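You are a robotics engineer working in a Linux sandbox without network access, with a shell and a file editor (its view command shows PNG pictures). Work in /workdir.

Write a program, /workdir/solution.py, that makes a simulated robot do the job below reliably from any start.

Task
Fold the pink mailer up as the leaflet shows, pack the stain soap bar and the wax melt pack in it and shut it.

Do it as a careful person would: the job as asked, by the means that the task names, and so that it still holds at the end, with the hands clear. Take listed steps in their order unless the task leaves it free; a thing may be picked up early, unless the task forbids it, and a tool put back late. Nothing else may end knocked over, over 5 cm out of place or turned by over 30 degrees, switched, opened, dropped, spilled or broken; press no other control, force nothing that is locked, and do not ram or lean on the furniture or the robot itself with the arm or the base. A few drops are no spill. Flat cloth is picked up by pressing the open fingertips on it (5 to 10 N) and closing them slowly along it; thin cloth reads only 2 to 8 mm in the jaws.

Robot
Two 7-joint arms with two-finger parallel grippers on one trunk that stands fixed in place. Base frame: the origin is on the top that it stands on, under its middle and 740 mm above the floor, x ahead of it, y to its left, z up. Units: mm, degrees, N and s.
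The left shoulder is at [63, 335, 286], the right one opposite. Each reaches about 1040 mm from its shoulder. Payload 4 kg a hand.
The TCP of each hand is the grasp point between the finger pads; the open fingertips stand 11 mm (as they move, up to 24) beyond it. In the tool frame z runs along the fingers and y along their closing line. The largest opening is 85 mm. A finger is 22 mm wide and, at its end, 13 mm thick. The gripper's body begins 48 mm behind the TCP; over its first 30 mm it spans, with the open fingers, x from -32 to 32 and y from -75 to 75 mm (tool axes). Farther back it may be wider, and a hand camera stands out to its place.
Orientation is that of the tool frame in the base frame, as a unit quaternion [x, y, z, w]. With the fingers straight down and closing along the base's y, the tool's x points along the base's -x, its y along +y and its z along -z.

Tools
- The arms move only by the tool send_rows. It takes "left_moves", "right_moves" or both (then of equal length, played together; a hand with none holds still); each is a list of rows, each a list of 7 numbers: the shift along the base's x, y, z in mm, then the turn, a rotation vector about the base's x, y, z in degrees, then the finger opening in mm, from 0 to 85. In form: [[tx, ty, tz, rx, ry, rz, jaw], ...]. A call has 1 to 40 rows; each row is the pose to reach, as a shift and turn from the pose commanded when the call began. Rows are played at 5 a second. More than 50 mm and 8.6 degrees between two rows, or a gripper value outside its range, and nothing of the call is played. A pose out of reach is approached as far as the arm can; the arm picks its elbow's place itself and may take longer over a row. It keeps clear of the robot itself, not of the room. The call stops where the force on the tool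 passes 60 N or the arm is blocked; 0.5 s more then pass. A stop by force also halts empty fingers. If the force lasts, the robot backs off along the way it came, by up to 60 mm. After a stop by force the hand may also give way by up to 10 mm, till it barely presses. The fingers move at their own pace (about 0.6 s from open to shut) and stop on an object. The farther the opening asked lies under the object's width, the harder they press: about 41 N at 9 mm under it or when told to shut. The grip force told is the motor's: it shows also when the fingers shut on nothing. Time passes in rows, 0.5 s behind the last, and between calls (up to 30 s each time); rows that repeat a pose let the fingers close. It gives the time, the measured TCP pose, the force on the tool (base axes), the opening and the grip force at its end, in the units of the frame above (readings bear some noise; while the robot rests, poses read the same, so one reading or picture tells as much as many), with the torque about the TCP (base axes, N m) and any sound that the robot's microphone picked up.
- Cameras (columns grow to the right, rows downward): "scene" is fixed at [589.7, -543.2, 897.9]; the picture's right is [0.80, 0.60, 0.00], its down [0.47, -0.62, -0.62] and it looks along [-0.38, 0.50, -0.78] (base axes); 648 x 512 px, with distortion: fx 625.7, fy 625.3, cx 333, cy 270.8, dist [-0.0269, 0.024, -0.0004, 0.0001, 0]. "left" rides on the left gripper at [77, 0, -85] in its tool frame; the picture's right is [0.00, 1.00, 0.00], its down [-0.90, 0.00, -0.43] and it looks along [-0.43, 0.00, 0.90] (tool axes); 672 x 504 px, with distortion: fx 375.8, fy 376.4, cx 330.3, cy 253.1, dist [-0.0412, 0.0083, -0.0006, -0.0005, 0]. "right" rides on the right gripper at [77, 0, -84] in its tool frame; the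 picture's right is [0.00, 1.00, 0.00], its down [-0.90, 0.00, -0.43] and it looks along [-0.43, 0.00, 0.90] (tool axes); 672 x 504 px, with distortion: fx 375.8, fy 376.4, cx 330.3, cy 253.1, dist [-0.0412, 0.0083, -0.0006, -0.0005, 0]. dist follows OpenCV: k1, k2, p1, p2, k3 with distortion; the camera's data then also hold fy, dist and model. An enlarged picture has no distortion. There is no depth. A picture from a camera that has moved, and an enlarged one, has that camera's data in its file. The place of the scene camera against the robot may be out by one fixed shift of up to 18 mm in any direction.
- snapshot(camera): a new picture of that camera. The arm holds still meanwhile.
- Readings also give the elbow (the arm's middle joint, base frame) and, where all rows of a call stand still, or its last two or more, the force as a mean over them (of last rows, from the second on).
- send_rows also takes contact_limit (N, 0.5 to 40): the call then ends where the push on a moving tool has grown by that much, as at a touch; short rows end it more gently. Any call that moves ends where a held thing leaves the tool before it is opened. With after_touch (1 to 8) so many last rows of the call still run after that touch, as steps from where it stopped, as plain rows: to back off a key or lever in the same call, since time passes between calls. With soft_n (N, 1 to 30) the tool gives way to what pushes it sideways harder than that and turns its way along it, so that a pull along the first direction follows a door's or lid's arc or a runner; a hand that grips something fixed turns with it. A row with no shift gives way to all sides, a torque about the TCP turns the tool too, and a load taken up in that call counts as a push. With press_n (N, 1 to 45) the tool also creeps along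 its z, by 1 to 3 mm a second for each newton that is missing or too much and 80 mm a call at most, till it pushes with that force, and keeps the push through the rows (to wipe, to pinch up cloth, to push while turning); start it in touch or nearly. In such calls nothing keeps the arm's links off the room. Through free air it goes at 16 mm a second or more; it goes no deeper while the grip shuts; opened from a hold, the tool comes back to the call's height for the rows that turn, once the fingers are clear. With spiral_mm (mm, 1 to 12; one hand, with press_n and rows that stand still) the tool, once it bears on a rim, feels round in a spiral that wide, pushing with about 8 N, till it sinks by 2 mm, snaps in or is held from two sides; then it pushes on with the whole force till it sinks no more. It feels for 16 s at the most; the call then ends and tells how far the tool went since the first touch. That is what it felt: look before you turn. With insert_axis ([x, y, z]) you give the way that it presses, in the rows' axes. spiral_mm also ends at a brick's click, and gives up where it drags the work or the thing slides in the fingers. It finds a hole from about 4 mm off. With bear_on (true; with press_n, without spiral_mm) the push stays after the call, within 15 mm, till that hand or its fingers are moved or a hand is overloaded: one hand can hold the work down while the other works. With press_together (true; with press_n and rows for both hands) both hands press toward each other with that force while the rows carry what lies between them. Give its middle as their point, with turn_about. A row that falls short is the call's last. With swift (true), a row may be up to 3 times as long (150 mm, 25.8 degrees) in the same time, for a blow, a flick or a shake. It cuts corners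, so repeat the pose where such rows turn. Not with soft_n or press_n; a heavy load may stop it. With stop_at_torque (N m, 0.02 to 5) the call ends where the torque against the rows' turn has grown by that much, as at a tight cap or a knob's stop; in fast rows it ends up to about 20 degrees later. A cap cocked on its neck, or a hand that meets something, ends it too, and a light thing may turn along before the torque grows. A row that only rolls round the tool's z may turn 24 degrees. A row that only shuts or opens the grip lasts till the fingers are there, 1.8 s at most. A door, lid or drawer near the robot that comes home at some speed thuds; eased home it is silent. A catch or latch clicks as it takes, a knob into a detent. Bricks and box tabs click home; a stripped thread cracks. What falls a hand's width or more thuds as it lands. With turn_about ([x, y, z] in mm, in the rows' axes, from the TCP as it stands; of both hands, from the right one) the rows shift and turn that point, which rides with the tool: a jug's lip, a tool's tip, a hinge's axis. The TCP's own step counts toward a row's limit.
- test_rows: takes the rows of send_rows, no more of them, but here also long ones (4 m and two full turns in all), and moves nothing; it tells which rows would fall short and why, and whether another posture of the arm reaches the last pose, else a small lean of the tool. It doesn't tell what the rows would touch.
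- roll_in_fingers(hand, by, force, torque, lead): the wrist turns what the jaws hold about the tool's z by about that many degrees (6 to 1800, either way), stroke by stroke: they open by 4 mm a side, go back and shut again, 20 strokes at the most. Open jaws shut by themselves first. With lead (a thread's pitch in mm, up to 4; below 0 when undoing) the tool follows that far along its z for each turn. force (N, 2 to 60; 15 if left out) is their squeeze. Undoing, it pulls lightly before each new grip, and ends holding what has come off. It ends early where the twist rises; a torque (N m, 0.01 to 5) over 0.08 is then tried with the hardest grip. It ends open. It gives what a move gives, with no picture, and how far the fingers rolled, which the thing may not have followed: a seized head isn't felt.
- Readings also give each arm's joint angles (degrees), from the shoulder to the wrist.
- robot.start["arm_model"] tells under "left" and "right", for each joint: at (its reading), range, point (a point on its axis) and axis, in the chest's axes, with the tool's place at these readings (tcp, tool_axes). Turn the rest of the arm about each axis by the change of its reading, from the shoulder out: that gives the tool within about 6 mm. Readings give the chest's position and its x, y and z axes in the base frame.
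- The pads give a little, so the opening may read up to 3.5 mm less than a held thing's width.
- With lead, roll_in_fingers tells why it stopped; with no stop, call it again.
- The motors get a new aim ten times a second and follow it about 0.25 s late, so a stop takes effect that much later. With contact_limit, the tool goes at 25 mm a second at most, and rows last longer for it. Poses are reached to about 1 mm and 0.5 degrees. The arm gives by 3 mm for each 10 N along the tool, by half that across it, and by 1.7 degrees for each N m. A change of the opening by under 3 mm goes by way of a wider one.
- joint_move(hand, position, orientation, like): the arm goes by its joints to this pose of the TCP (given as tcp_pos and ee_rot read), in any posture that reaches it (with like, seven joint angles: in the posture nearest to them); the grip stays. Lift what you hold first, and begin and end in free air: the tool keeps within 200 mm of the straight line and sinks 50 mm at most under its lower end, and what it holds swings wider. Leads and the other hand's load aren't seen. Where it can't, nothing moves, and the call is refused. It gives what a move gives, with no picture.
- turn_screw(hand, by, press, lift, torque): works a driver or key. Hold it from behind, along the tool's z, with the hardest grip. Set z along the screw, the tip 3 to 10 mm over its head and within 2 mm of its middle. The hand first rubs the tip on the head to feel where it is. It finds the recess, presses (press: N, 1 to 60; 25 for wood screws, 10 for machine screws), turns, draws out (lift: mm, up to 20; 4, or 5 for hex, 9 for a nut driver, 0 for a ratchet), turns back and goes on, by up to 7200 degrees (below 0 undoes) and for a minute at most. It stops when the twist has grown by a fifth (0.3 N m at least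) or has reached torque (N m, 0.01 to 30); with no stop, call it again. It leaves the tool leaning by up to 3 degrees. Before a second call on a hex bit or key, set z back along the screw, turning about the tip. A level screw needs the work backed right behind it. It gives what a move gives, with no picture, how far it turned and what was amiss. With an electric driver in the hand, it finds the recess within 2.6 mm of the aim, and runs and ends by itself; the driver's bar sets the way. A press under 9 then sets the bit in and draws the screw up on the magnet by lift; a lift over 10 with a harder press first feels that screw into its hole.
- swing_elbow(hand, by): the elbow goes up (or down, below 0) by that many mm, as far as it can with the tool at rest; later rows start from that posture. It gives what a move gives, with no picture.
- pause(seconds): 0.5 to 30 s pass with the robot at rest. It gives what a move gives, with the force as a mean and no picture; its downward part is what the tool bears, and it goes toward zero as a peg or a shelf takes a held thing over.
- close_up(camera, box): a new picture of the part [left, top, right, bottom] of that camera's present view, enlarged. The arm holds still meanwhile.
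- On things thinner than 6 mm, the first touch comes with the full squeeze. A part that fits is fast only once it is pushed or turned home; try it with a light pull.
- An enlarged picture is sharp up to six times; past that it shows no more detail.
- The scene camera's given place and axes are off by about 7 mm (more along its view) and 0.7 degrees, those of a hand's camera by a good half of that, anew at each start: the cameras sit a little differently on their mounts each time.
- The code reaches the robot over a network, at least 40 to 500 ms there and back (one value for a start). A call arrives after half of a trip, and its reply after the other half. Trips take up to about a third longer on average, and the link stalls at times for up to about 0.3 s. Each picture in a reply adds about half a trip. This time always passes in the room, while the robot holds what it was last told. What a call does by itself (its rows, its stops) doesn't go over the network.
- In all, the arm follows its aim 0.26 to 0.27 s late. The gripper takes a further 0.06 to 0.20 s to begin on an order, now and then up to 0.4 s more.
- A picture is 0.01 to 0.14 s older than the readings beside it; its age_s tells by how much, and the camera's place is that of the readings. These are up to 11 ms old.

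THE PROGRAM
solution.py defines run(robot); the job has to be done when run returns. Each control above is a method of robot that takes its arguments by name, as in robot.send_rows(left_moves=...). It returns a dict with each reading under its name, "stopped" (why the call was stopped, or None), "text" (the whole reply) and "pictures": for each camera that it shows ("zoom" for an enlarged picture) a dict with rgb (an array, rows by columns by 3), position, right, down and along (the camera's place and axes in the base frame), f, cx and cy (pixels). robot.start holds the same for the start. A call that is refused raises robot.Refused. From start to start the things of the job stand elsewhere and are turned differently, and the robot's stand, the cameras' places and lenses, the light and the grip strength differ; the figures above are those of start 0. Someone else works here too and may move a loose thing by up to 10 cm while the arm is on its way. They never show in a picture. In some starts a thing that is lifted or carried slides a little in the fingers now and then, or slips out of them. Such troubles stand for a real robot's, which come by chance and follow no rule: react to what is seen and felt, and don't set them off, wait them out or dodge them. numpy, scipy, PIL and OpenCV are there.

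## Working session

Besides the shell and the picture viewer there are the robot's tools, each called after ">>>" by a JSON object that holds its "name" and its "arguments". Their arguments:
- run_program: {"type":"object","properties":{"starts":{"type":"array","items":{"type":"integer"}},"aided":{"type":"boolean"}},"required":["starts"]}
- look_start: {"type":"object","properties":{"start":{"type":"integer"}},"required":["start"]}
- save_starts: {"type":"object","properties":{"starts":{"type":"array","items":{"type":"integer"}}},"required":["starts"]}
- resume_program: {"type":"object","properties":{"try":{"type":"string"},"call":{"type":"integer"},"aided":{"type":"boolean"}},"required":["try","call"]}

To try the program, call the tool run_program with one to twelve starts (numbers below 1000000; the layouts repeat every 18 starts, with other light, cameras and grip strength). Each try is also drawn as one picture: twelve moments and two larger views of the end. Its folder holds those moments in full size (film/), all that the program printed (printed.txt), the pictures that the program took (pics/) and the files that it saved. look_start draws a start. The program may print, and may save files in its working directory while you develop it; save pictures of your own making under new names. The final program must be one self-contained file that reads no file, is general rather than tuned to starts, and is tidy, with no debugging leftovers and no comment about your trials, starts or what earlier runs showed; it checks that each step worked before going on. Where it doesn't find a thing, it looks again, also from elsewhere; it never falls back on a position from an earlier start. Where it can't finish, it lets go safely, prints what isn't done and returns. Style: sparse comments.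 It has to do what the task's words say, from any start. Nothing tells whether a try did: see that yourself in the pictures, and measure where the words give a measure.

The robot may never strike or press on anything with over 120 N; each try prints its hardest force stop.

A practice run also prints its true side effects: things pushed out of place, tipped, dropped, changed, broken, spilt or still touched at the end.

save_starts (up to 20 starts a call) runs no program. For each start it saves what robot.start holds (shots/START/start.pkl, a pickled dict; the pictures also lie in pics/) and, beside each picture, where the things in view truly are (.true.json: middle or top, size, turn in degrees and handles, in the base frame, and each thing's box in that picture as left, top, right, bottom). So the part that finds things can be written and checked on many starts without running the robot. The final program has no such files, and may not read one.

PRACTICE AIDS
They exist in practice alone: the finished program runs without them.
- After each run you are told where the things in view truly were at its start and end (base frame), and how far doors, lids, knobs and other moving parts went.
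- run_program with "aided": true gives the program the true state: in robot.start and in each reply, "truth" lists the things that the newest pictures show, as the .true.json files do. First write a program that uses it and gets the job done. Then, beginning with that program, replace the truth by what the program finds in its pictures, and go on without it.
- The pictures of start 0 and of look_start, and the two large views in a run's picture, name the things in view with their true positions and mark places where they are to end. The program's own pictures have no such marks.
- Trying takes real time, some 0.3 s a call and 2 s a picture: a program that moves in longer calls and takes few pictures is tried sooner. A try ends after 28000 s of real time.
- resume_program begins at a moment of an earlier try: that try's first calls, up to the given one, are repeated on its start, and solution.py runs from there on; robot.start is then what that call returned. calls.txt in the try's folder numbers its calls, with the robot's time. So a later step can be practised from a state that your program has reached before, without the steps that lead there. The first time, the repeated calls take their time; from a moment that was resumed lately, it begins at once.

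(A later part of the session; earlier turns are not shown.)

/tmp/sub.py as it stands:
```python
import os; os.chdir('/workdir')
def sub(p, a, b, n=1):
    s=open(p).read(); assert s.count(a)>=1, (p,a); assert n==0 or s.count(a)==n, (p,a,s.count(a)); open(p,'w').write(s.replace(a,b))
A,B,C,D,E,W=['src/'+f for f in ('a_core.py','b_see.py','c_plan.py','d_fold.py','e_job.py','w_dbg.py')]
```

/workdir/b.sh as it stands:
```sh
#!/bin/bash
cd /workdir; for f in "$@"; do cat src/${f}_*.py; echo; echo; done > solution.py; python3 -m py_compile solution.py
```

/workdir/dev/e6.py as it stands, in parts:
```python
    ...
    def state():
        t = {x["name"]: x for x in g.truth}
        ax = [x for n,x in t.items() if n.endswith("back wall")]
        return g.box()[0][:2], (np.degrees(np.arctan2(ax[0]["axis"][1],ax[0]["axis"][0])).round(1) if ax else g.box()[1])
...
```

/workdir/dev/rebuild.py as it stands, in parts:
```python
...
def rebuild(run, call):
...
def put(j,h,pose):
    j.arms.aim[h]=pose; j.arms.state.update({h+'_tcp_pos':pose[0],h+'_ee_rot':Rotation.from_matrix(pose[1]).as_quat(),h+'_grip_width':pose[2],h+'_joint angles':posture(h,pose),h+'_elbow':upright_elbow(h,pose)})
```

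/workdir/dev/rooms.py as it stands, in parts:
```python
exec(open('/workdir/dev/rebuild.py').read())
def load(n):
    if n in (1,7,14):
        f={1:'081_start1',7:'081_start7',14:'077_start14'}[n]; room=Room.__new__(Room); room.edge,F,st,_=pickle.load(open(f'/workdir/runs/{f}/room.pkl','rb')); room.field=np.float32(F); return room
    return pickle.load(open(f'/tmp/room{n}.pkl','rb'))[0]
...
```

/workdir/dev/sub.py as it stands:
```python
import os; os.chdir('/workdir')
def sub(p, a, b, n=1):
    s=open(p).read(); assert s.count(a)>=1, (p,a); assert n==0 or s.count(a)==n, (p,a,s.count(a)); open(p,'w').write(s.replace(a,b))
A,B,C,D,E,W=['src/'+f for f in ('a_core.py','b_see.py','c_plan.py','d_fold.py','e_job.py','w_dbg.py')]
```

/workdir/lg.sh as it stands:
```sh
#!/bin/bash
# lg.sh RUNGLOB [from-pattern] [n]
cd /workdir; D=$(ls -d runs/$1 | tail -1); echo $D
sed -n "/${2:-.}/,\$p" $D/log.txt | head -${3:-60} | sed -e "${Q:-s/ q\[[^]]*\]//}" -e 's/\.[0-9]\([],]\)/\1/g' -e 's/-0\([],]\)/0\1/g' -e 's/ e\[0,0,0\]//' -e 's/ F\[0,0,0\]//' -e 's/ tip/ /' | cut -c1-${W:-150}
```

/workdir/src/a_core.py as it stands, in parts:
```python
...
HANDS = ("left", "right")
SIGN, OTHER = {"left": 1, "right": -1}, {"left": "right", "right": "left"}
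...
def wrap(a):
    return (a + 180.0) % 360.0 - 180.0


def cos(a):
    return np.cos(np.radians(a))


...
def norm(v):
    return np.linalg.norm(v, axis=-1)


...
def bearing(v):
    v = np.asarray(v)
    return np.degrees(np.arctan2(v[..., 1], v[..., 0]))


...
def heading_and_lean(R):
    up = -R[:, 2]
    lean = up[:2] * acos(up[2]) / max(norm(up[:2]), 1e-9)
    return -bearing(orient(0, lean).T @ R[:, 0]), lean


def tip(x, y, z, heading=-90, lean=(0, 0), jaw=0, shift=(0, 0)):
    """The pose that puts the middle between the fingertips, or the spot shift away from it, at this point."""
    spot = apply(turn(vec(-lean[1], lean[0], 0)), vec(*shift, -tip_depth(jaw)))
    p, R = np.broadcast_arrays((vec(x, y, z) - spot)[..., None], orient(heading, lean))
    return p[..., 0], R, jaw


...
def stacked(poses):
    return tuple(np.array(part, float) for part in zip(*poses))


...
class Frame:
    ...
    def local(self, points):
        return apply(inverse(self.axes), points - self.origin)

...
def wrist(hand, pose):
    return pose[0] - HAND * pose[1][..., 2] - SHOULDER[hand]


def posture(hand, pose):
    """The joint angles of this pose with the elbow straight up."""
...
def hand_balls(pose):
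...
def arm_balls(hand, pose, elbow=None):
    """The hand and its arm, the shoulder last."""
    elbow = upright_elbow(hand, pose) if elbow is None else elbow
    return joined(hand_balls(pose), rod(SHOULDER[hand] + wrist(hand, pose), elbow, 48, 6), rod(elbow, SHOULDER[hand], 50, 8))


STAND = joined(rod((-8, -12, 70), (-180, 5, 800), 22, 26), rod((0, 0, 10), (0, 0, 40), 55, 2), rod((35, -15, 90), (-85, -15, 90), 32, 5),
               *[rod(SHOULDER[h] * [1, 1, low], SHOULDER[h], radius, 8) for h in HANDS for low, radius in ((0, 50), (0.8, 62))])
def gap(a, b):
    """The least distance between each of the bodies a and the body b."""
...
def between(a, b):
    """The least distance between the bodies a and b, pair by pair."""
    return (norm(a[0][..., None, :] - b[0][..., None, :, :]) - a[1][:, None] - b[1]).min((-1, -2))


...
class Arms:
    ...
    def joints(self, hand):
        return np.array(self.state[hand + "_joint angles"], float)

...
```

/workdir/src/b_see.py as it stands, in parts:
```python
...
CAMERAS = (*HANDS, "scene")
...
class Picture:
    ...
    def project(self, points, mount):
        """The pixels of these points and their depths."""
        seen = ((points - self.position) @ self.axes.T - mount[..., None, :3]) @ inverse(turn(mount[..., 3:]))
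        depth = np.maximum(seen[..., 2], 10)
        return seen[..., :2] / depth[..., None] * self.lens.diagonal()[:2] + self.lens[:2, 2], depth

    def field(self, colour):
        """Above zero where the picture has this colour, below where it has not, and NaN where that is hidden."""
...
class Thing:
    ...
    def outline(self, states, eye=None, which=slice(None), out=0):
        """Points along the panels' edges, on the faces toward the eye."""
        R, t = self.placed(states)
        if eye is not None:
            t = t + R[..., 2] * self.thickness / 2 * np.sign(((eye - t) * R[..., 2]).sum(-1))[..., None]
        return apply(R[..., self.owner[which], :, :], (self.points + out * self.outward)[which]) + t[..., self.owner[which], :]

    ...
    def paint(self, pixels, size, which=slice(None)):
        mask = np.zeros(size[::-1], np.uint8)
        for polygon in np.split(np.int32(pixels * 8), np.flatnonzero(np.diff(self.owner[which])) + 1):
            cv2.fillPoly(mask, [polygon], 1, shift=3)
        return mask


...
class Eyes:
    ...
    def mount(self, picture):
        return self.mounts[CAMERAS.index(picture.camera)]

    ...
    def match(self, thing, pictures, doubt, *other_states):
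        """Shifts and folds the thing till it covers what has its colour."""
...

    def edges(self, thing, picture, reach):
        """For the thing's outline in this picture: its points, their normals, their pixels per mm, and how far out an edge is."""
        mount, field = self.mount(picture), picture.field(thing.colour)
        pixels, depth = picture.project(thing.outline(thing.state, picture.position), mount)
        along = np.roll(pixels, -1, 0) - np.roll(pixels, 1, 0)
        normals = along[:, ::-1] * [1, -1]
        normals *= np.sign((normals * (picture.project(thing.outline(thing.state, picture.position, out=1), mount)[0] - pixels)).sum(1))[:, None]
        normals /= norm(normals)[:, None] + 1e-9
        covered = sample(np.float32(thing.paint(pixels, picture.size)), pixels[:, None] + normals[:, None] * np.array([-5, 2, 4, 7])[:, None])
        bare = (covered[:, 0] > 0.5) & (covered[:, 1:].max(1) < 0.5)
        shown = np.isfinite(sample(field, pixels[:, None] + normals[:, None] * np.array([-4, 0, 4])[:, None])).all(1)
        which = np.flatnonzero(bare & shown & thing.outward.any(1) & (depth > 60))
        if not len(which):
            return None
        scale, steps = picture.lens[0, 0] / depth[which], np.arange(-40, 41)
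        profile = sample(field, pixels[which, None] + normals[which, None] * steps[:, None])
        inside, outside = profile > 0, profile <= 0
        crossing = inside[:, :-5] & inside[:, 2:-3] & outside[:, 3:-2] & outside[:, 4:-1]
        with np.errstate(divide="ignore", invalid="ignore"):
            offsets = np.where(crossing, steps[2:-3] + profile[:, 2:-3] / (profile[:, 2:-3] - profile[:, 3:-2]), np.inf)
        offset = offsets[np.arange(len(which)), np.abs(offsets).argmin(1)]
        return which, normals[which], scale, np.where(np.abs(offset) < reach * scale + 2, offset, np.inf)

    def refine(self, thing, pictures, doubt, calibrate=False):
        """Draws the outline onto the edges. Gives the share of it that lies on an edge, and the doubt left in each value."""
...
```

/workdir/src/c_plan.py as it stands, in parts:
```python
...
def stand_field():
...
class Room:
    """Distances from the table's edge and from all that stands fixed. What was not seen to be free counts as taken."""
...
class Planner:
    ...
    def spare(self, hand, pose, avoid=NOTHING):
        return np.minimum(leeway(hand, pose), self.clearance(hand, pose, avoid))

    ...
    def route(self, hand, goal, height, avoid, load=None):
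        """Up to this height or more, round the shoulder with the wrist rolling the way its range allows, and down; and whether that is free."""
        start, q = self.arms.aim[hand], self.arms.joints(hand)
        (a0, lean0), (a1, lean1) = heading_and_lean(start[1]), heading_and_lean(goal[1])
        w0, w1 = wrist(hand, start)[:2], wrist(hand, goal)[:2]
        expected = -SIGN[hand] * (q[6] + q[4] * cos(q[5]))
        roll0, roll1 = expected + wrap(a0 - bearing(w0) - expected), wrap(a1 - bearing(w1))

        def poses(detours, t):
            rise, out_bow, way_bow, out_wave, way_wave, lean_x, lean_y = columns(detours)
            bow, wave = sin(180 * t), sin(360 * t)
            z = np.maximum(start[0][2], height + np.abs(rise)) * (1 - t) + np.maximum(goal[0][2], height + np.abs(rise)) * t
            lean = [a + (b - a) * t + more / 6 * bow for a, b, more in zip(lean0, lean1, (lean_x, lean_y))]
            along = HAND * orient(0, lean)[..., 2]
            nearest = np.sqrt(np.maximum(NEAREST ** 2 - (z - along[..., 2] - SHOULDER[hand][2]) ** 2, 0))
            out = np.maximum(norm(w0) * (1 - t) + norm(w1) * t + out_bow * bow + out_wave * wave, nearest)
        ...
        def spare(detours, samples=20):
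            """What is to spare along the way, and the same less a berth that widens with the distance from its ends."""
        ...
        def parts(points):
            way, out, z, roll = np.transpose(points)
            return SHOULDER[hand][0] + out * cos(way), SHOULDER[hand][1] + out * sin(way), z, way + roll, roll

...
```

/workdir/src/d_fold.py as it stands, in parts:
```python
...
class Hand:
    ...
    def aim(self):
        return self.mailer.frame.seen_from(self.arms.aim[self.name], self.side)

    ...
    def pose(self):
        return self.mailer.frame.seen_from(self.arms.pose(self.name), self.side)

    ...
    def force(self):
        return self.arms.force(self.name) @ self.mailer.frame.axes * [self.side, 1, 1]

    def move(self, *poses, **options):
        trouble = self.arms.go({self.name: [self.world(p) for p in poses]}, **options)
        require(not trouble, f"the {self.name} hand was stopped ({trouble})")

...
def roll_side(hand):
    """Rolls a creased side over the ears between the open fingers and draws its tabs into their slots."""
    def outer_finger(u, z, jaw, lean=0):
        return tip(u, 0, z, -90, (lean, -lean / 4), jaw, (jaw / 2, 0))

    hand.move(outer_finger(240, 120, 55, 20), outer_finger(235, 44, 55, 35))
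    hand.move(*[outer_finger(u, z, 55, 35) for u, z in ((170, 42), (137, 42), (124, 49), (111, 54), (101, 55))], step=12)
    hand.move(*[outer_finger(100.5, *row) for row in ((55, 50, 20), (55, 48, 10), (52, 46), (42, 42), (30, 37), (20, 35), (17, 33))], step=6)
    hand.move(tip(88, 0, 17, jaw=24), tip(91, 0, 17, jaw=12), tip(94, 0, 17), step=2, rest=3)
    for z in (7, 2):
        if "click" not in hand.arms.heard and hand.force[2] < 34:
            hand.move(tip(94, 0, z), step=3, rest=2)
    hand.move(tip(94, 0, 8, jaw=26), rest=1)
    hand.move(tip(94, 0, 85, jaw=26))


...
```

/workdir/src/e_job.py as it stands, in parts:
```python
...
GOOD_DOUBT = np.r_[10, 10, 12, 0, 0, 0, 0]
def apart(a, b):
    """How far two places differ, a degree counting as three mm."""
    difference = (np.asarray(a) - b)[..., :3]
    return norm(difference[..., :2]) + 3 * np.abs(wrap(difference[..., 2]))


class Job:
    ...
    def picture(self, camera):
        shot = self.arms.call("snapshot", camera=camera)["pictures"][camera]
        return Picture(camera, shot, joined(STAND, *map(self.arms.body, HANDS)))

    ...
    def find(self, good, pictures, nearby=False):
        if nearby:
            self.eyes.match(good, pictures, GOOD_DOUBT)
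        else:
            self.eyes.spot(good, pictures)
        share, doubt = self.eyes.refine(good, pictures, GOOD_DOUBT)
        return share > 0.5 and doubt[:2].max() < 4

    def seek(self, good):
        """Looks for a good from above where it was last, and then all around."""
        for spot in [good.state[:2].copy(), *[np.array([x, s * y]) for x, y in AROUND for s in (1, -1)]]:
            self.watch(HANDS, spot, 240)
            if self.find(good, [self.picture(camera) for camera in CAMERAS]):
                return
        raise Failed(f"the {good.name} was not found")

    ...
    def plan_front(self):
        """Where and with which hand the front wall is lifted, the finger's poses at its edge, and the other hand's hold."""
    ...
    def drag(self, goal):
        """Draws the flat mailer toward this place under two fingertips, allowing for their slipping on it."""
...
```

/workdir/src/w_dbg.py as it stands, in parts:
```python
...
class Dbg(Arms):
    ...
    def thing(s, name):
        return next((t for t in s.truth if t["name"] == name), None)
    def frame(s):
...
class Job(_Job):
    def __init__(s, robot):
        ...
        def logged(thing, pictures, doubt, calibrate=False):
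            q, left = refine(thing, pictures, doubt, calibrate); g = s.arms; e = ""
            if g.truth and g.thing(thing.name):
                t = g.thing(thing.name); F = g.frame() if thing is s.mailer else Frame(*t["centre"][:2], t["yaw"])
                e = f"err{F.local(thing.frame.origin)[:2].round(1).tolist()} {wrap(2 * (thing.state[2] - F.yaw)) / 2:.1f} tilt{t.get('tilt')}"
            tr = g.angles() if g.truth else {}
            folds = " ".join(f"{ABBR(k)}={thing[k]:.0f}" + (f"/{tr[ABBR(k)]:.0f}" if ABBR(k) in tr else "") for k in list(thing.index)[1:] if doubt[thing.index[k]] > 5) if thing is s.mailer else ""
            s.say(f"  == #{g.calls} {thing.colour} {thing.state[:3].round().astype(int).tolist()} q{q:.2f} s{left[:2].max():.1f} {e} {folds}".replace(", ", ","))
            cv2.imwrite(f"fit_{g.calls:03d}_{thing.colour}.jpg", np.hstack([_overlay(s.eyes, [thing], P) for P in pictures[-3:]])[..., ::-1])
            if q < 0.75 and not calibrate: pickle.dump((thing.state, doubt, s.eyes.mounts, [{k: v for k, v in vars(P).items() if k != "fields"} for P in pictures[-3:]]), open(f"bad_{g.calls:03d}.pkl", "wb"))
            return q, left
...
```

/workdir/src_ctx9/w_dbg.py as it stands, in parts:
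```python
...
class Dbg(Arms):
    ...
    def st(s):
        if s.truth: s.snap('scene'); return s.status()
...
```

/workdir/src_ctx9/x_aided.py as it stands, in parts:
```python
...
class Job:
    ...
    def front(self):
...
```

```bash
cd /workdir; python3 - <<'E'
import glob,re
for d in sorted(glob.glob('runs/08[5-7]_*')):
    L=open(d+'/log.txt').read().split('\n'); st={}; row=None
    for i,l in enumerate(L):
        if row and 'click' in l: row+=' CLICK'
        m=re.match(r'#(\d+) t\d+ (\w) tip\[(-?\d+),(-?\d+),(-?\d+)\] e\[(.*?)\] F\[(.*?)\] w([\d.]+) q\[(.*?)\](.*)',l)
        if not m: continue
        for k,v in re.findall(r'(\w+)=(-?\d+)',m[10]): st[k]=int(v)
        u,z,w=int(m[3]),int(m[5]),float(m[8]); s='r' if u>0 else 'l'; F=[round(float(x)) for x in m[7].split(',')]; F[0]*=1 if u>0 else -1
        if row is None and 90<abs(u)<99 and 14<z<22 and 8<w<20: row=f"{d[5:].replace('start',''):6s}{m[2]} F{st['F']} B{st['B']} e{st[s+'fe']}/{st[s+'be']}"
        if row:
            if w>22: print(row); row=None
            else: row+=f" | {abs(u)},{m[4]},{z} w{w} F{F[0]},{F[1]},{F[2]} {st[s+'t']}"
E
```

```text
085_1 l F82 B80 e90/91 | 95,-1,16 w9.3 F0,0,0 68 | 95,-1,15 w9.3 F-1,4,30 68 | 95,-1,15 w9.3 F0,3,39 70
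085_9 l F90 B85 e89/90 | 95,0,17 w9.1 F1,0,3 71 CLICK | 95,0,15 w9.1 F5,3,22 80
085_9 r F85 B86 e90/90 | 95,1,17 w9.2 F1,0,3 69 | 95,1,17 w9.2 F1,4,30 69 CLICK | 95,1,15 w9.2 F2,5,37 82
086_18l F86 B86 e90/90 | 95,-2,18 w9.1 F2,0,3 71 CLICK | 95,-2,14 w9.1 F5,1,19 81
086_18r F86 B88 e90/90 | 95,0,18 w9.2 F0,-1,5 71 CLICK | 95,0,15 w9.2 F4,3,25 80
086_23l F87 B86 e90/90 | 95,-1,18 w8.9 F3,1,3 70 | 95,-1,15 w8.9 F6,2,21 78 CLICK | 95,-1,12 w8.9 F5,3,28 80
086_23r F85 B85 e90/90 | 95,0,17 w9.4 F-1,1,3 70 | 95,0,16 w9.4 F0,5,26 76 CLICK | 95,-1,12 w9.4 F1,4,27 81
086_28l F86 B86 e89/90 | 95,-2,18 w9.4 F3,1,3 70 CLICK | 95,-2,17 w9.7 F4,3,23 80
086_28r F86 B86 e90/89 | 95,-1,17 w9.0 F-3,0,2 70 | 95,-1,17 w9.0 F-3,2,24 70 CLICK | 95,-1,15 w9.7 F0,5,34 81
086_31l F85 B86 e90/90 | 92,-2,18 w16.8 F1,0,5 76 | 92,-2,15 w16.8 F4,2,24 76 | 95,-3,6 w9.3 F4,0,15 70
086_31r F91 B91 e91/90 | 95,1,17 w9.1 F0,-2,2 71 CLICK | 95,1,16 w9.7 F2,1,24 80
086_34l F85 B87 e90/90 | 95,-2,20 w9.1 F2,-1,2 72 CLICK | 95,-2,17 w9.1 F4,3,24 80
086_34r F85 B85 e91/90 | 95,0,18 w9.2 F2,0,0 70 | 95,0,16 w9.2 F6,2,24 74 | 95,-1,10 w9.2 F7,2,25 77
086_39l F88 B89 e90/90 | 95,-2,19 w9.1 F2,1,5 72 | 95,-2,19 w9.1 F3,5,30 74 CLICK | 95,-2,18 w9.1 F5,5,38 81
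086_39r F85 B85 e91/91 | 95,0,18 w9.3 F4,2,6 70 | 95,0,18 w9.3 F6,5,31 72 CLICK | 95,-1,14 w9.3 F8,5,34 80
086_43l F88 B89 e90/90 | 95,6,18 w9.4 F-3,1,1 70 | 95,6,18 w9.4 F1,1,18 70 | 95,6,18 w9.4 F5,2,29 70
086_48l F85 B89 e90/90 | 95,0,18 w9.3 F1,1,2 70 CLICK | 95,-1,16 w9.3 F3,1,24 81
086_48r F87 B85 e90/90 | 95,1,18 w9.0 F1,1,3 71 | 95,1,16 w9.0 F3,4,28 79 CLICK | 95,0,13 w9.0 F3,3,32 81
087_22l F88 B90 e90/90 | 95,2,18 w9.4 F1,1,5 71 CLICK | 95,1,16 w9.4 F2,3,25 81
087_22r F85 B86 e89/90 | 95,0,18 w9.3 F2,0,6 70 CLICK | 95,0,17 w9.3 F3,3,27 80
087_26l F90 B90 e89/89 | 95,-1,18 w9.4 F2,1,5 70 CLICK | 95,-1,17 w9.4 F4,4,28 80
087_26r F85 B87 e90/90 | 95,-1,18 w9.4 F2,-2,3 70 | 95,-1,18 w9.4 F6,2,30 73 CLICK | 95,-1,15 w9.4 F5,4,35 81
087_29l F88 B88 e90/90 | 95,2,18 w9.1 F-2,1,5 69 | 95,2,18 w9.1 F2,7,33 69 | 95,2,17 w9.1 F3,8,45 75
087_29r F85 B88 e90/90 | 95,2,18 w9.2 F-3,-1,-1 70 | 95,2,17 w9.2 F4,3,26 70 | 95,2,17 w9.2 F3,4,37 70
087_33l F85 B90 e88/90 | 95,2,17 w9.4 F1,0,3 71 | 95,2,17 w9.4 F5,4,29 71 CLICK | 95,2,16 w9.4 F6,5,40 81
087_33r F87 B85 e90/90 | 95,2,17 w9.0 F0,0,0 69 CLICK | 95,2,15 w9.0 F1,2,22 80
087_35l F85 B88 e90/88 | 95,1,18 w9.2 F1,1,4 70 CLICK | 95,1,16 w9.6 F0,3,30 81
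087_35r F85 B88 e89/91 | 95,3,17 w8.9 F-4,-1,0 70 | 95,3,17 w8.9 F1,2,19 70 | 95,3,16 w8.9 F5,3,29 73
087_37l F86 B84 e89/88 | 95,-1,18 w9.0 F-4,0,7 69 CLICK | 95,-1,15 w9.0 F-4,2,27 81
087_37r F86 B87 e91/91 | 95,0,17 w9.5 F1,0,2 69 | 95,0,17 w9.5 F6,0,22 69 | 95,0,17 w9.5 F8,0,31 69
087_37r F86 B87 e88/88 | 96,0,17 w9.1 F2,0,1 68 | 96,0,17 w9.1 F8,2,21 68 | 95,0,16 w9.1 F12,2,31 68
087_37r F86 B87 e90/88 | 95,0,16 w9.2 F0,0,0 69 | 95,0,15 w9.2 F6,1,18 69 | 95,0,15 w9.2 F9,2,28 69
087_48l F86 B86 e90/88 | 95,0,18 w9.2 F-1,1,3 72 | 95,0,18 w9.2 F4,4,28 72 | 95,0,17 w9.2 F5,6,40 73
087_48r F86 B86 e90/90 | 95,1,17 w9.0 F-5,0,0 70 CLICK | 95,0,14 w9.0 F-2,2,19 80
```

```bash
cd /workdir; for r in 087_start29 087_start35 087_start48 086_start34; do echo $r; grep -v "== \|route\|elbow" runs/$r/log.txt | awk '/tip\[-?9[0-9],-?[0-9],1[4-9]\].* w(8\.[89]|9\.[0-7]) /{if(!n){n=12; buf=""; c=0}} n{buf=buf"\n"$0; if(/click/ && n>8)c=1; n--; if(!n && !c)print buf}' | sed -e 's/ q\[[^]]*\]//' -e 's/\.[0-9]\([],]\)/\1/g' | cut -c1-100 | grep -v "^$" | sed -n '3,9p;15,21p'; done
```

```text
087_start29
#272 t496 l tip[95,2,17] e[-0,1,15] F[3,8,45] w9.1 ri=105 rt=75
#273 t497 l tip[97,0,8] e[0,-0,-0] F[0,-0,-0] w26.1 
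#274 t499 l tip[96,1,85] e[0,-0,0] F[0,-0,0] w26.1 L=-0
#278 t501 l tip[92,1,148] e[-3,0,0] F[0,-0,0] w26.1 
#280 t506 l tip[91,3,80] e[-0,1,0] F[0,0,0] w0.3 
   SOUND 281 heard: click, click
#281 t507 l tip[89,2,69] e[-1,0,10] F[-2,3,21] w0.3 rt=81 ri=98
#347 t627 r tip[-95,2,17] e[0,0,15] F[-3,3,37] w9.2 
#348 t628 r tip[-97,2,7] e[-0,0,-0] F[0,-0,-0] w26.1 li=107 lt=72
#349 t630 r tip[-94,0,87] e[1,-1,2] F[0,-0,0] w26.1 
#353 t633 r tip[-97,0,148] e[-1,-1,-1] F[0,-0,0] w26.1 
#355 t637 r tip[-93,2,81] e[-0,-0,0] F[-0,0,0] w0.0 
   SOUND 356 heard: click, click
#356 t639 r tip[-92,1,70] e[0,-0,10] F[-1,1,25] w0.0 lt=89 li=92
087_start35
#508 t1069 r tip[-95,3,16] e[1,0,14] F[-4,2,28] w8.9 li=107 lt=73
#509 t1071 r tip[-97,2,8] e[-0,0,-0] F[-0,-0,0] w26.5 li=105
#510 t1072 r tip[-96,3,86] e[0,0,1] F[-0,0,-0] w26.5 
#514 t1076 r tip[-97,2,151] e[-0,-0,0] F[-0,-0,0] w26.5 
#516 t1081 r tip[-94,4,79] e[-0,0,-1] F[-0,-0,-0] w0.0 
   SOUND 517 heard: click, click
#517 t1082 r tip[-92,3,70] e[1,-0,11] F[-4,2,21] w0.0 lt=83 li=96 lo=90
087_start48
#334 t596 l tip[95,0,17] e[-1,-0,15] F[5,5,40] w9.2 ri=107 rt=73
#335 t597 l tip[95,0,7] e[-0,-1,-0] F[-0,0,0] w26.2 
#336 t599 l tip[95,0,86] e[-1,-0,0] F[0,0,-0] w26.2 
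#340 t602 l tip[94,0,146] e[-1,-1,0] F[-0,-0,-0] w26.2 
#342 t606 l tip[90,1,79] e[0,-0,-0] F[0,-1,0] w0.1 
   SOUND 343 heard: click, click
#343 t607 l tip[88,1,69] e[-1,0,9] F[1,2,22] w0.1 rt=85 ri=95 rbe=90
086_start34
#278 t534 l tip[96,-2,87] e[0,-0,1] F[0,0,-0] w26.2 
#282 t538 l tip[94,-4,147] e[-1,-2,2] F[-0,0,-0] w26.2 
#284 t543 l tip[97,-2,81] e[-0,-2,1] F[0,-0,-0] w0.3 
#285 t544 l tip[95,-2,70] e[-2,-2,11] F[1,2,25] w0.3 rt=84 ri=96 ro=90
#286 t546 l tip[95,-2,70] e[-2,-2,10] F[2,3,34] w0.3 rt=88 ri=91
#287 t547 l tip[96,-2,70] e[-0,-2,0] F[-0,0,35] w0.3 
#288 t549 r tip[-100,0,120] e[3,0,3] F[0,-0,0] w40.1 
#349 t662 r tip[-95,-1,10] e[-0,-0,8] F[-6,2,24] w9.2 li=103 lt=77
#350 t663 r tip[-94,-1,7] e[0,-0,-0] F[0,0,0] w26.1 
#351 t664 r tip[-94,0,85] e[0,0,-0] F[0,-0,1] w26.1 
#355 t667 r tip[-93,-1,136] e[1,-0,0] F[0,-0,0] w26.1 
#357 t672 r tip[-95,0,137] e[0,-0,-0] F[0,-0,0] w0.0 
#358 t674 r tip[-97,-1,79] e[-1,-1,-0] F[-0,-0,0] w0.0 
   SOUND 359 heard: click, click
```

```bash
cd /workdir; grep PLAN runs/087_start24/log.txt; Q="s/XX//" W=130 ./lg.sh 087_start24 "turn_ears \['right'\]" 60 | grep -v "^#.* r \[.*,1[3-6]\] " | tail -32; cat dev/rebuild.py
```

```text
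PLAN cpu 44 130 {'walls': ([358.0, -350.0, 135.0], 1), 'ears': ([309.0, -383.0, 122.0], 1), 'sides': ([346.0, -306.0, 135.0], 0), 'tilt': ([480.0, -431.0, 102.0], 163), 'bend': ([259.0, -259.0, 85.0], 1), 'shut': ([332.0, -374.0, 78.0], 643)}
   elbow r t441 [-25, 35, 0, 92, 4, 66, 55] 
#222 t444 r [-180,19,90] w0.0 q[-18,48,24,82,-10,81,-15] 
#229 t464 r [-151,-29,93] e[0,1,3] F[-1,0,0] w0.0 q[-22,35,2,98,2,61,55] lfe=70
#230 t466 r [-190,-24,122] e[0,1,1] w0.0 q[-24,34,3,92,3,66,57] 
  == #233 pink [309,-383,482] q0.90 s0.4 err[0,-1] -0.1 tilt0 lfe=69/70 lbe=68/66
###### turn_ears ['left'] 233
#234 t469 r [-183,1,18] e[-1,1,2] F[-1,0,0] w0.0 q[-29,42,2,103,1,46,62] F=69
#235 t470 r [-182,-1,4] e[0,0,10] F[2,3,22] w0.0 q[-29,43,1,104,1,43,62] 
#236 t472 r [-183,-1,3] e[0,0,9] F[5,5,35] w0.0 q[-30,43,1,104,1,43,62] 
#237 t473 r [-183,-1,3] e[-4,-3,0] F[1,1,36] w0.0 q[-30,42,1,105,0,42,62] 
#238 t475 l [184,-1,23] e[8,-2,-24] w0.0 q[71,46,-3,89,-3,35,-102] 
#239 t477 l [190,-26,121] e[0,0,1] w0.0 q[64,37,-6,88,-7,46,-96] 
  == #242 pink [309,-383,482] q0.88 s0.5 err[0,-1] -0.0 tilt0 
   route l False spare 68 -7 37 rows 36 top 143 cpu 0.6
LETGO 242 there was no free way for the left hand ['turn_ears', 'fold_ears', 'travel', 'travel', 'require']
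#243 t480 l [190,-26,121] F[0,0,-1] w0.0 q[64,37,-6,88,-7,46,-96] 
#244 t482 l [193,-32,159] e[-2,0,-1] w0.0 q[63,34,-6,86,-7,52,-96] 
#245 t483 r [-183,-1,3] F[2,1,36] w0.0 q[-30,42,1,105,0,42,62] 
#246 t485 r [-184,1,79] e[4,5,-17] w0.0 q[-30,35,1,101,1,54,62] 
  == #249 pink [308,-383,482] q0.99 s0.4 err[0,0] -0.1 tilt0 rfe=-1/-0 rbe=-0/-2
###### turn_ears ['left'] 249
#251 t490 r [-182,-2,3] e[0,-1,9] F[3,3,22] w0.0 q[-30,43,1,104,1,44,61] 
#252 t492 r [-182,-2,3] e[0,-1,9] F[7,4,35] w0.0 q[-30,43,0,104,1,43,61] 
#253 t494 r [-182,-2,3] e[-5,-3,0] F[0,1,36] w0.0 q[-30,42,0,105,1,42,61] 
#254 t495 l [191,-27,120] e[1,0,0] F[0,0,-1] w0.0 q[64,36,-6,88,-7,46,-96] 
  == #257 pink [308,-383,482] q0.93 s0.4 err[0,0] -0.1 tilt0 
   route l False spare 68 -8 37 rows 36 top 143 cpu 0.6
LETGO 257 there was no free way for the left hand ['turn_ears', 'fold_ears', 'travel', 'travel', 'require']
#258 t498 l [192,-27,121] w0.0 q[64,36,-6,89,-7,46,-95] 
#259 t500 l [198,-33,160] e[1,0,0] w0.0 q[63,33,-6,87,-7,51,-96] 
#260 t501 r [-182,-2,3] F[0,1,37] w0.0 q[-30,42,0,105,1,42,61] 
#261 t503 r [-182,-4,78] e[6,2,-18] w0.0 q[-30,35,0,101,2,54,61] 
"""Rebuilds a Job offline from a run's room.pkl and state_NNN.pkl."""
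import sys, os, pickle, glob
_src=open('/workdir/solution.py').read(); os.makedirs('/tmp/re',exist_ok=True); os.chdir('/tmp/re'); exec(_src)
def rebuild(run, call):
    D=glob.glob(f'/workdir/runs/{run}')[0]
    class R: start=pickle.load(open('/workdir/shots/9/start.pkl','rb'))
    j=Job(R); room=Room.__new__(Room); room.edge,f,_,_=pickle.load(open(D+'/room.pkl','rb')); room.field=np.float32(f); j.planner.room=room
    d=pickle.load(open(f'{D}/state_{call:03d}.pkl','rb')); j.stations,j.swept=d['stations'],d['swept']
    for t,s in zip(j.planner.things,d['states']): t.state=s
    j.arms.state=dict(j.arms.state)
    for h in HANDS: put(j,h,d['aim'][h])
    return j
def put(j,h,pose):
    j.arms.aim[h]=pose; j.arms.state.update({h+'_tcp_pos':pose[0],h+'_ee_rot':Rotation.from_matrix(pose[1]).as_quat(),h+'_grip_width':pose[2],h+'_joint angles':posture(h,pose),h+'_elbow':upright_elbow(h,pose)})
```

```bash
cd /workdir; mkdir -p src_ctx14; cp src/* src_ctx14/; cat > /tmp/e1.py <<'E'
exec(open('/workdir/dev/sub.py').read())
sub(C,'''        start, q = self.arms.aim[hand], self.arms.joints(hand)
        (a0, lean0), (a1, lean1) = heading_and_lean(start[1]), heading_and_lean(goal[1])
        w0, w1 = wrist(hand, start)[:2], wrist(hand, goal)[:2]
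        expected = -SIGN[hand] * (q[6] + q[4] * cos(q[5]))
        roll0, roll1 = expected + wrap(a0 - bearing(w0) - expected), wrap(a1 - bearing(w1))
''','''        def parts(pose, q):
            (heading, lean), w, rolled = heading_and_lean(pose[1]), wrist(hand, pose)[:2], -SIGN[hand] * (q[6] + q[4] * cos(q[5]))
            return w, lean, rolled + wrap(heading - bearing(w) - rolled)

        start = self.arms.aim[hand]
        (w0, lean0, roll0), (w1, lean1, roll1) = parts(start, self.arms.joints(hand)), parts(goal, posture(hand, goal))
''')
sub(D,'''    for z in (7, 2):
        if "click" not in hand.arms.heard and hand.force[2] < 34:
            hand.move(tip(94, 0, z), step=3, rest=2)
''','''    for z in (7, 2, -2, -6):
        if "click" not in hand.arms.heard and hand.force[2] < 39:
            hand.move(tip(min(hand.aim[0][0] + 0.4 * max(hand.force[0], 0), 98), 0, z), step=3, rest=2)
''')
sub(B,'''    def edges(self, thing, picture, reach):''','''    def shows(self, picture, thing):
        """Whether the thing's colour fills much of its place in this picture."""
        pixels = picture.project(thing.outline(thing.state), self.mount(picture))[0]
        place = thing.paint(pixels, picture.size) > 0
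        return np.sum(picture.field(thing.colour)[place] > 0) > max(0.4 * place.sum(), 100)

    def edges(self, thing, picture, reach):''')
sub(E,'''        share, doubt = self.eyes.refine(good, pictures, GOOD_DOUBT)
''','''        share, doubt = self.eyes.refine(good, [picture for picture in pictures if self.eyes.shows(picture, good)], GOOD_DOUBT)
''')
sub(E,'''            if self.find(good, [self.picture(camera) for camera in CAMERAS]):
                return
''','''            pictures = [self.picture(camera) for camera in CAMERAS]
            if any(self.find(good, some) for some in (pictures, pictures[:1], pictures[1:2])):
                return
''')
sub(W,'''            cv2.imwrite(f"fit_''','''            if pictures: cv2.imwrite(f"fit_''')
E
python3 /tmp/e1.py; ./b.sh a b c d e w
cat > dev/front.py <<'E'
"""plan_front and drags offline in real rooms. usage: front.py RUN_startN ..."""
import sys
exec(open('/workdir/dev/rebuild.py').read())
for run in sys.argv[1:]:
    D=f'/workdir/runs/{run}'
    class R: start=pickle.load(open('/workdir/shots/9/start.pkl','rb'))
    j=Job(R); room=Room.__new__(Room); room.edge,f,st,aim=pickle.load(open(D+'/room.pkl','rb')); room.field=np.minimum(np.float32(f),stand_field()); j.planner.room=room
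    j.arms.state=dict(j.arms.state); j.mailer.state=st[0]
    for h in HANDS: put(j,h,aim[h])
    out=[]
    def info(h,p): q=posture(h,p); return f"{h[0]} d{norm(wrist(h,p)).min():.0f} q6 {np.abs(q[...,5]).min():.0f} s{gap(hand_balls(p),STAND).min():.0f} r{j.planner.spare(h,p).min():.0f}"
    def go(paths,**k):
        if len(paths)==2 and len(paths['left'])>2:
            out.append('   drag '+str(j.mailer.state[:3].round())+' '+' | '.join(info(h,stacked(p))+' '+str(j.mailer.frame.local(p[0][0]+24*p[0][1][:,2])[:2].round()) for h,p in paths.items())+f" gap {between(*[arm_balls(h,stacked(p)) for h,p in paths.items()]).min():.0f}")
        for h,p in paths.items(): put(j,h,p[-1])
    j.arms.go=go; j.planner.travel=lambda h,p,*a,**k: put(j,h,p)
    t=time.process_time()
    for k in range(25):
        place,hand,at,hold=j.plan_front()
        if apart(place,j.mailer.state[:3])<=1: break
        here=j.mailer.state[:3].copy(); tr=j.traction
        def look(): j.mailer.state[:3]=here+(j.mailer.state[:3]-here)/(0.8*tr)*0.42
        j.look=look; j.drag(place); out[-1]+=f' -> {place.round()}'
    F=j.mailer.frame
    print(run[4:],'L',int(run.split('start')[1])%18,st[0][:3].round(),'drags',k,place.round(),'| lift',info(hand.name,F.place(stacked([at(70,0),at(-16,26)]),hand.side)),'| hold',info(hand.other.name,F.place(hold,-hand.side)),heading_and_lean(hold[1])[1].round(),f'cpu {time.process_time()-t:.0f}')
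    if os.environ.get('V'): print('\n'.join(out))
E
export OMP_NUM_THREADS=1; (python3 dev/front.py 087_start48 087_start22 087_start26 087_start33 087_start29 087_start24 086_start18 086_start39 086_start23 086_start28 086_start31 086_start34 085_start9 > /tmp/a.txt 2>&1 &  V=1 python3 dev/front.py 087_start37 087_start43 087_start35 > /tmp/b.txt 2>&1; wait); cat /tmp/a.txt /tmp/b.txt | sed 's/\. /,/g;s/ \+/ /g' | cut -c1-170
```

```text
start48 L 12 [ 193,-180, 74.] drags 0 [ 193,-180, 74.] | lift r d267 q6 14 s952 r24 | hold l d540 q6 50 s23 r23 [-10, 13.] cpu 2
start22 L 4 [209, 98, 72.] drags 0 [209, 98, 72.] | lift l d311 q6 19 s952 r46 | hold r d397 q6 19 s71 r68 [11,10.] cpu 2
start26 L 8 [193,156, 69.] drags 0 [193,156, 69.] | lift l d264 q6 13 s952 r22 | hold r d460 q6 28 s57 r57 [11,10.] cpu 3
start33 L 15 [ 215,-234, 76.] drags 0 [ 215,-234, 76.] | lift l d580 q6 52 s952 r52 | hold r d259 q6 21 s67 r20 [-10, 17.] cpu 3
start29 L 11 [505,193, 56.] drags 0 [505,193, 56.] | lift r d664 q6 67 s952 r26 | hold l d414 q6 27 s952 r68 [11,10.] cpu 2
start24 L 6 [ 316,-449, 327.] drags 2 [ 316,-449, 327.] | lift r d316 q6 16 s952 r48 | hold l d693 q6 49 s952 r22 [-16, 14.] cpu 22
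start18 L 0 [ 223,-108, 119.] drags 0 [ 223,-108, 119.] | lift r d323 q6 21 s952 r52 | hold l d428 q6 25 s76 r68 [11,10.] cpu 3
start39 L 3 [208,241, 72.] drags 0 [208,241, 72.] | lift r d624 q6 58 s952 r53 | hold l d255 q6 27 s71 r18 [-28, 6.] cpu 2
start23 L 5 [212, 4, 62.] drags 0 [212, 4, 62.] | lift l d394 q6 29 s952 r68 | hold r d323 q6 15 s25 r25 [11,10.] cpu 2
start28 L 10 [214, 92,112.] drags 0 [214, 92,112.] | lift l d344 q6 23 s952 r62 | hold r d449 q6 37 s33 r34 [-10, 11.] cpu 2
start31 L 13 [203,-49,117.] drags 0 [203,-49,117.] | lift r d353 q6 24 s952 r67 | hold l d365 q6 19 s27 r27 [11,10.] cpu 2
start34 L 16 [222, 38,129.] drags 0 [222, 38,129.] | lift r d444 q6 35 s952 r68 | hold l d303 q6 16 s28 r28 [11,10.] cpu 2
start9 L 9 [229, 4, 75.] drags 0 [229, 4, 75.] | lift l d391 q6 28 s952 r68 | hold r d305 q6 11 s28 r28 [11,10.] cpu 3
start37 L 1 [184,-57,222.] drags 0 [184,-57,222.] | lift r d377 q6 27 s35 r35 | hold l d461 q6 44 s952 r68 [-10, 11.] cpu 2

start43 L 7 [ 56,128,218.] drags 3 [ 56,128,218.] | lift r d489 q6 40 s54 r25 | hold l d259 q6 18 s34 r20 [-10, 11.] cpu 31
 drag [ 45,166,267.] l d288 q6 10 s59 r23 [ 0,240.] | r d471 q6 34 s35 r35 [0,0.] gap 45 -> [ 55,128,216.]
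 drag [ 48,154,250.] l d311 q6 13 s47 r16 [-60,240.] | r d462 q6 33 s30 r30 [0,0.] gap 39 -> [ 43,129,212.]
 drag [ 46,143,233.] l d358 q6 20 s50 r20 [-60,240.] | r d428 q6 29 s6 r5 [60,-0.] gap 47 -> [ 57,127,217.]
start35 L 17 [ 112,-117, 326.] drags 4 [ 112,-117, 326.] | lift l d471 q6 38 s28 r29 | hold r d294 q6 22 s27 r27 [-10, 10.] cpu 35
 drag [ 56,-164, 271.] l d470 q6 34 s32 r32 [0,0.] | r d264 q6 7 s952 r23 [ 60,240.] gap 54 -> [ 60,-129, 322.]
 drag [ 57,-152, 288.] l d481 q6 36 s40 r40 [0,0.] | r d316 q6 14 s952 r48 [ 60,240.] gap 33 -> [ 144,-139, 369.]
 drag [ 74,-150, 304.] l d484 q6 36 s43 r34 [0,0.] | r d364 q6 21 s952 r68 [ 60,240.] gap 12 -> [ 135,-147, 364.]
 drag [ 90,-149, 319.] l d414 q6 27 s22 r23 [0,0.] | r d401 q6 25 s952 r68 [ 60,240.] gap 11 -> [ 112,-117, 326.]
```

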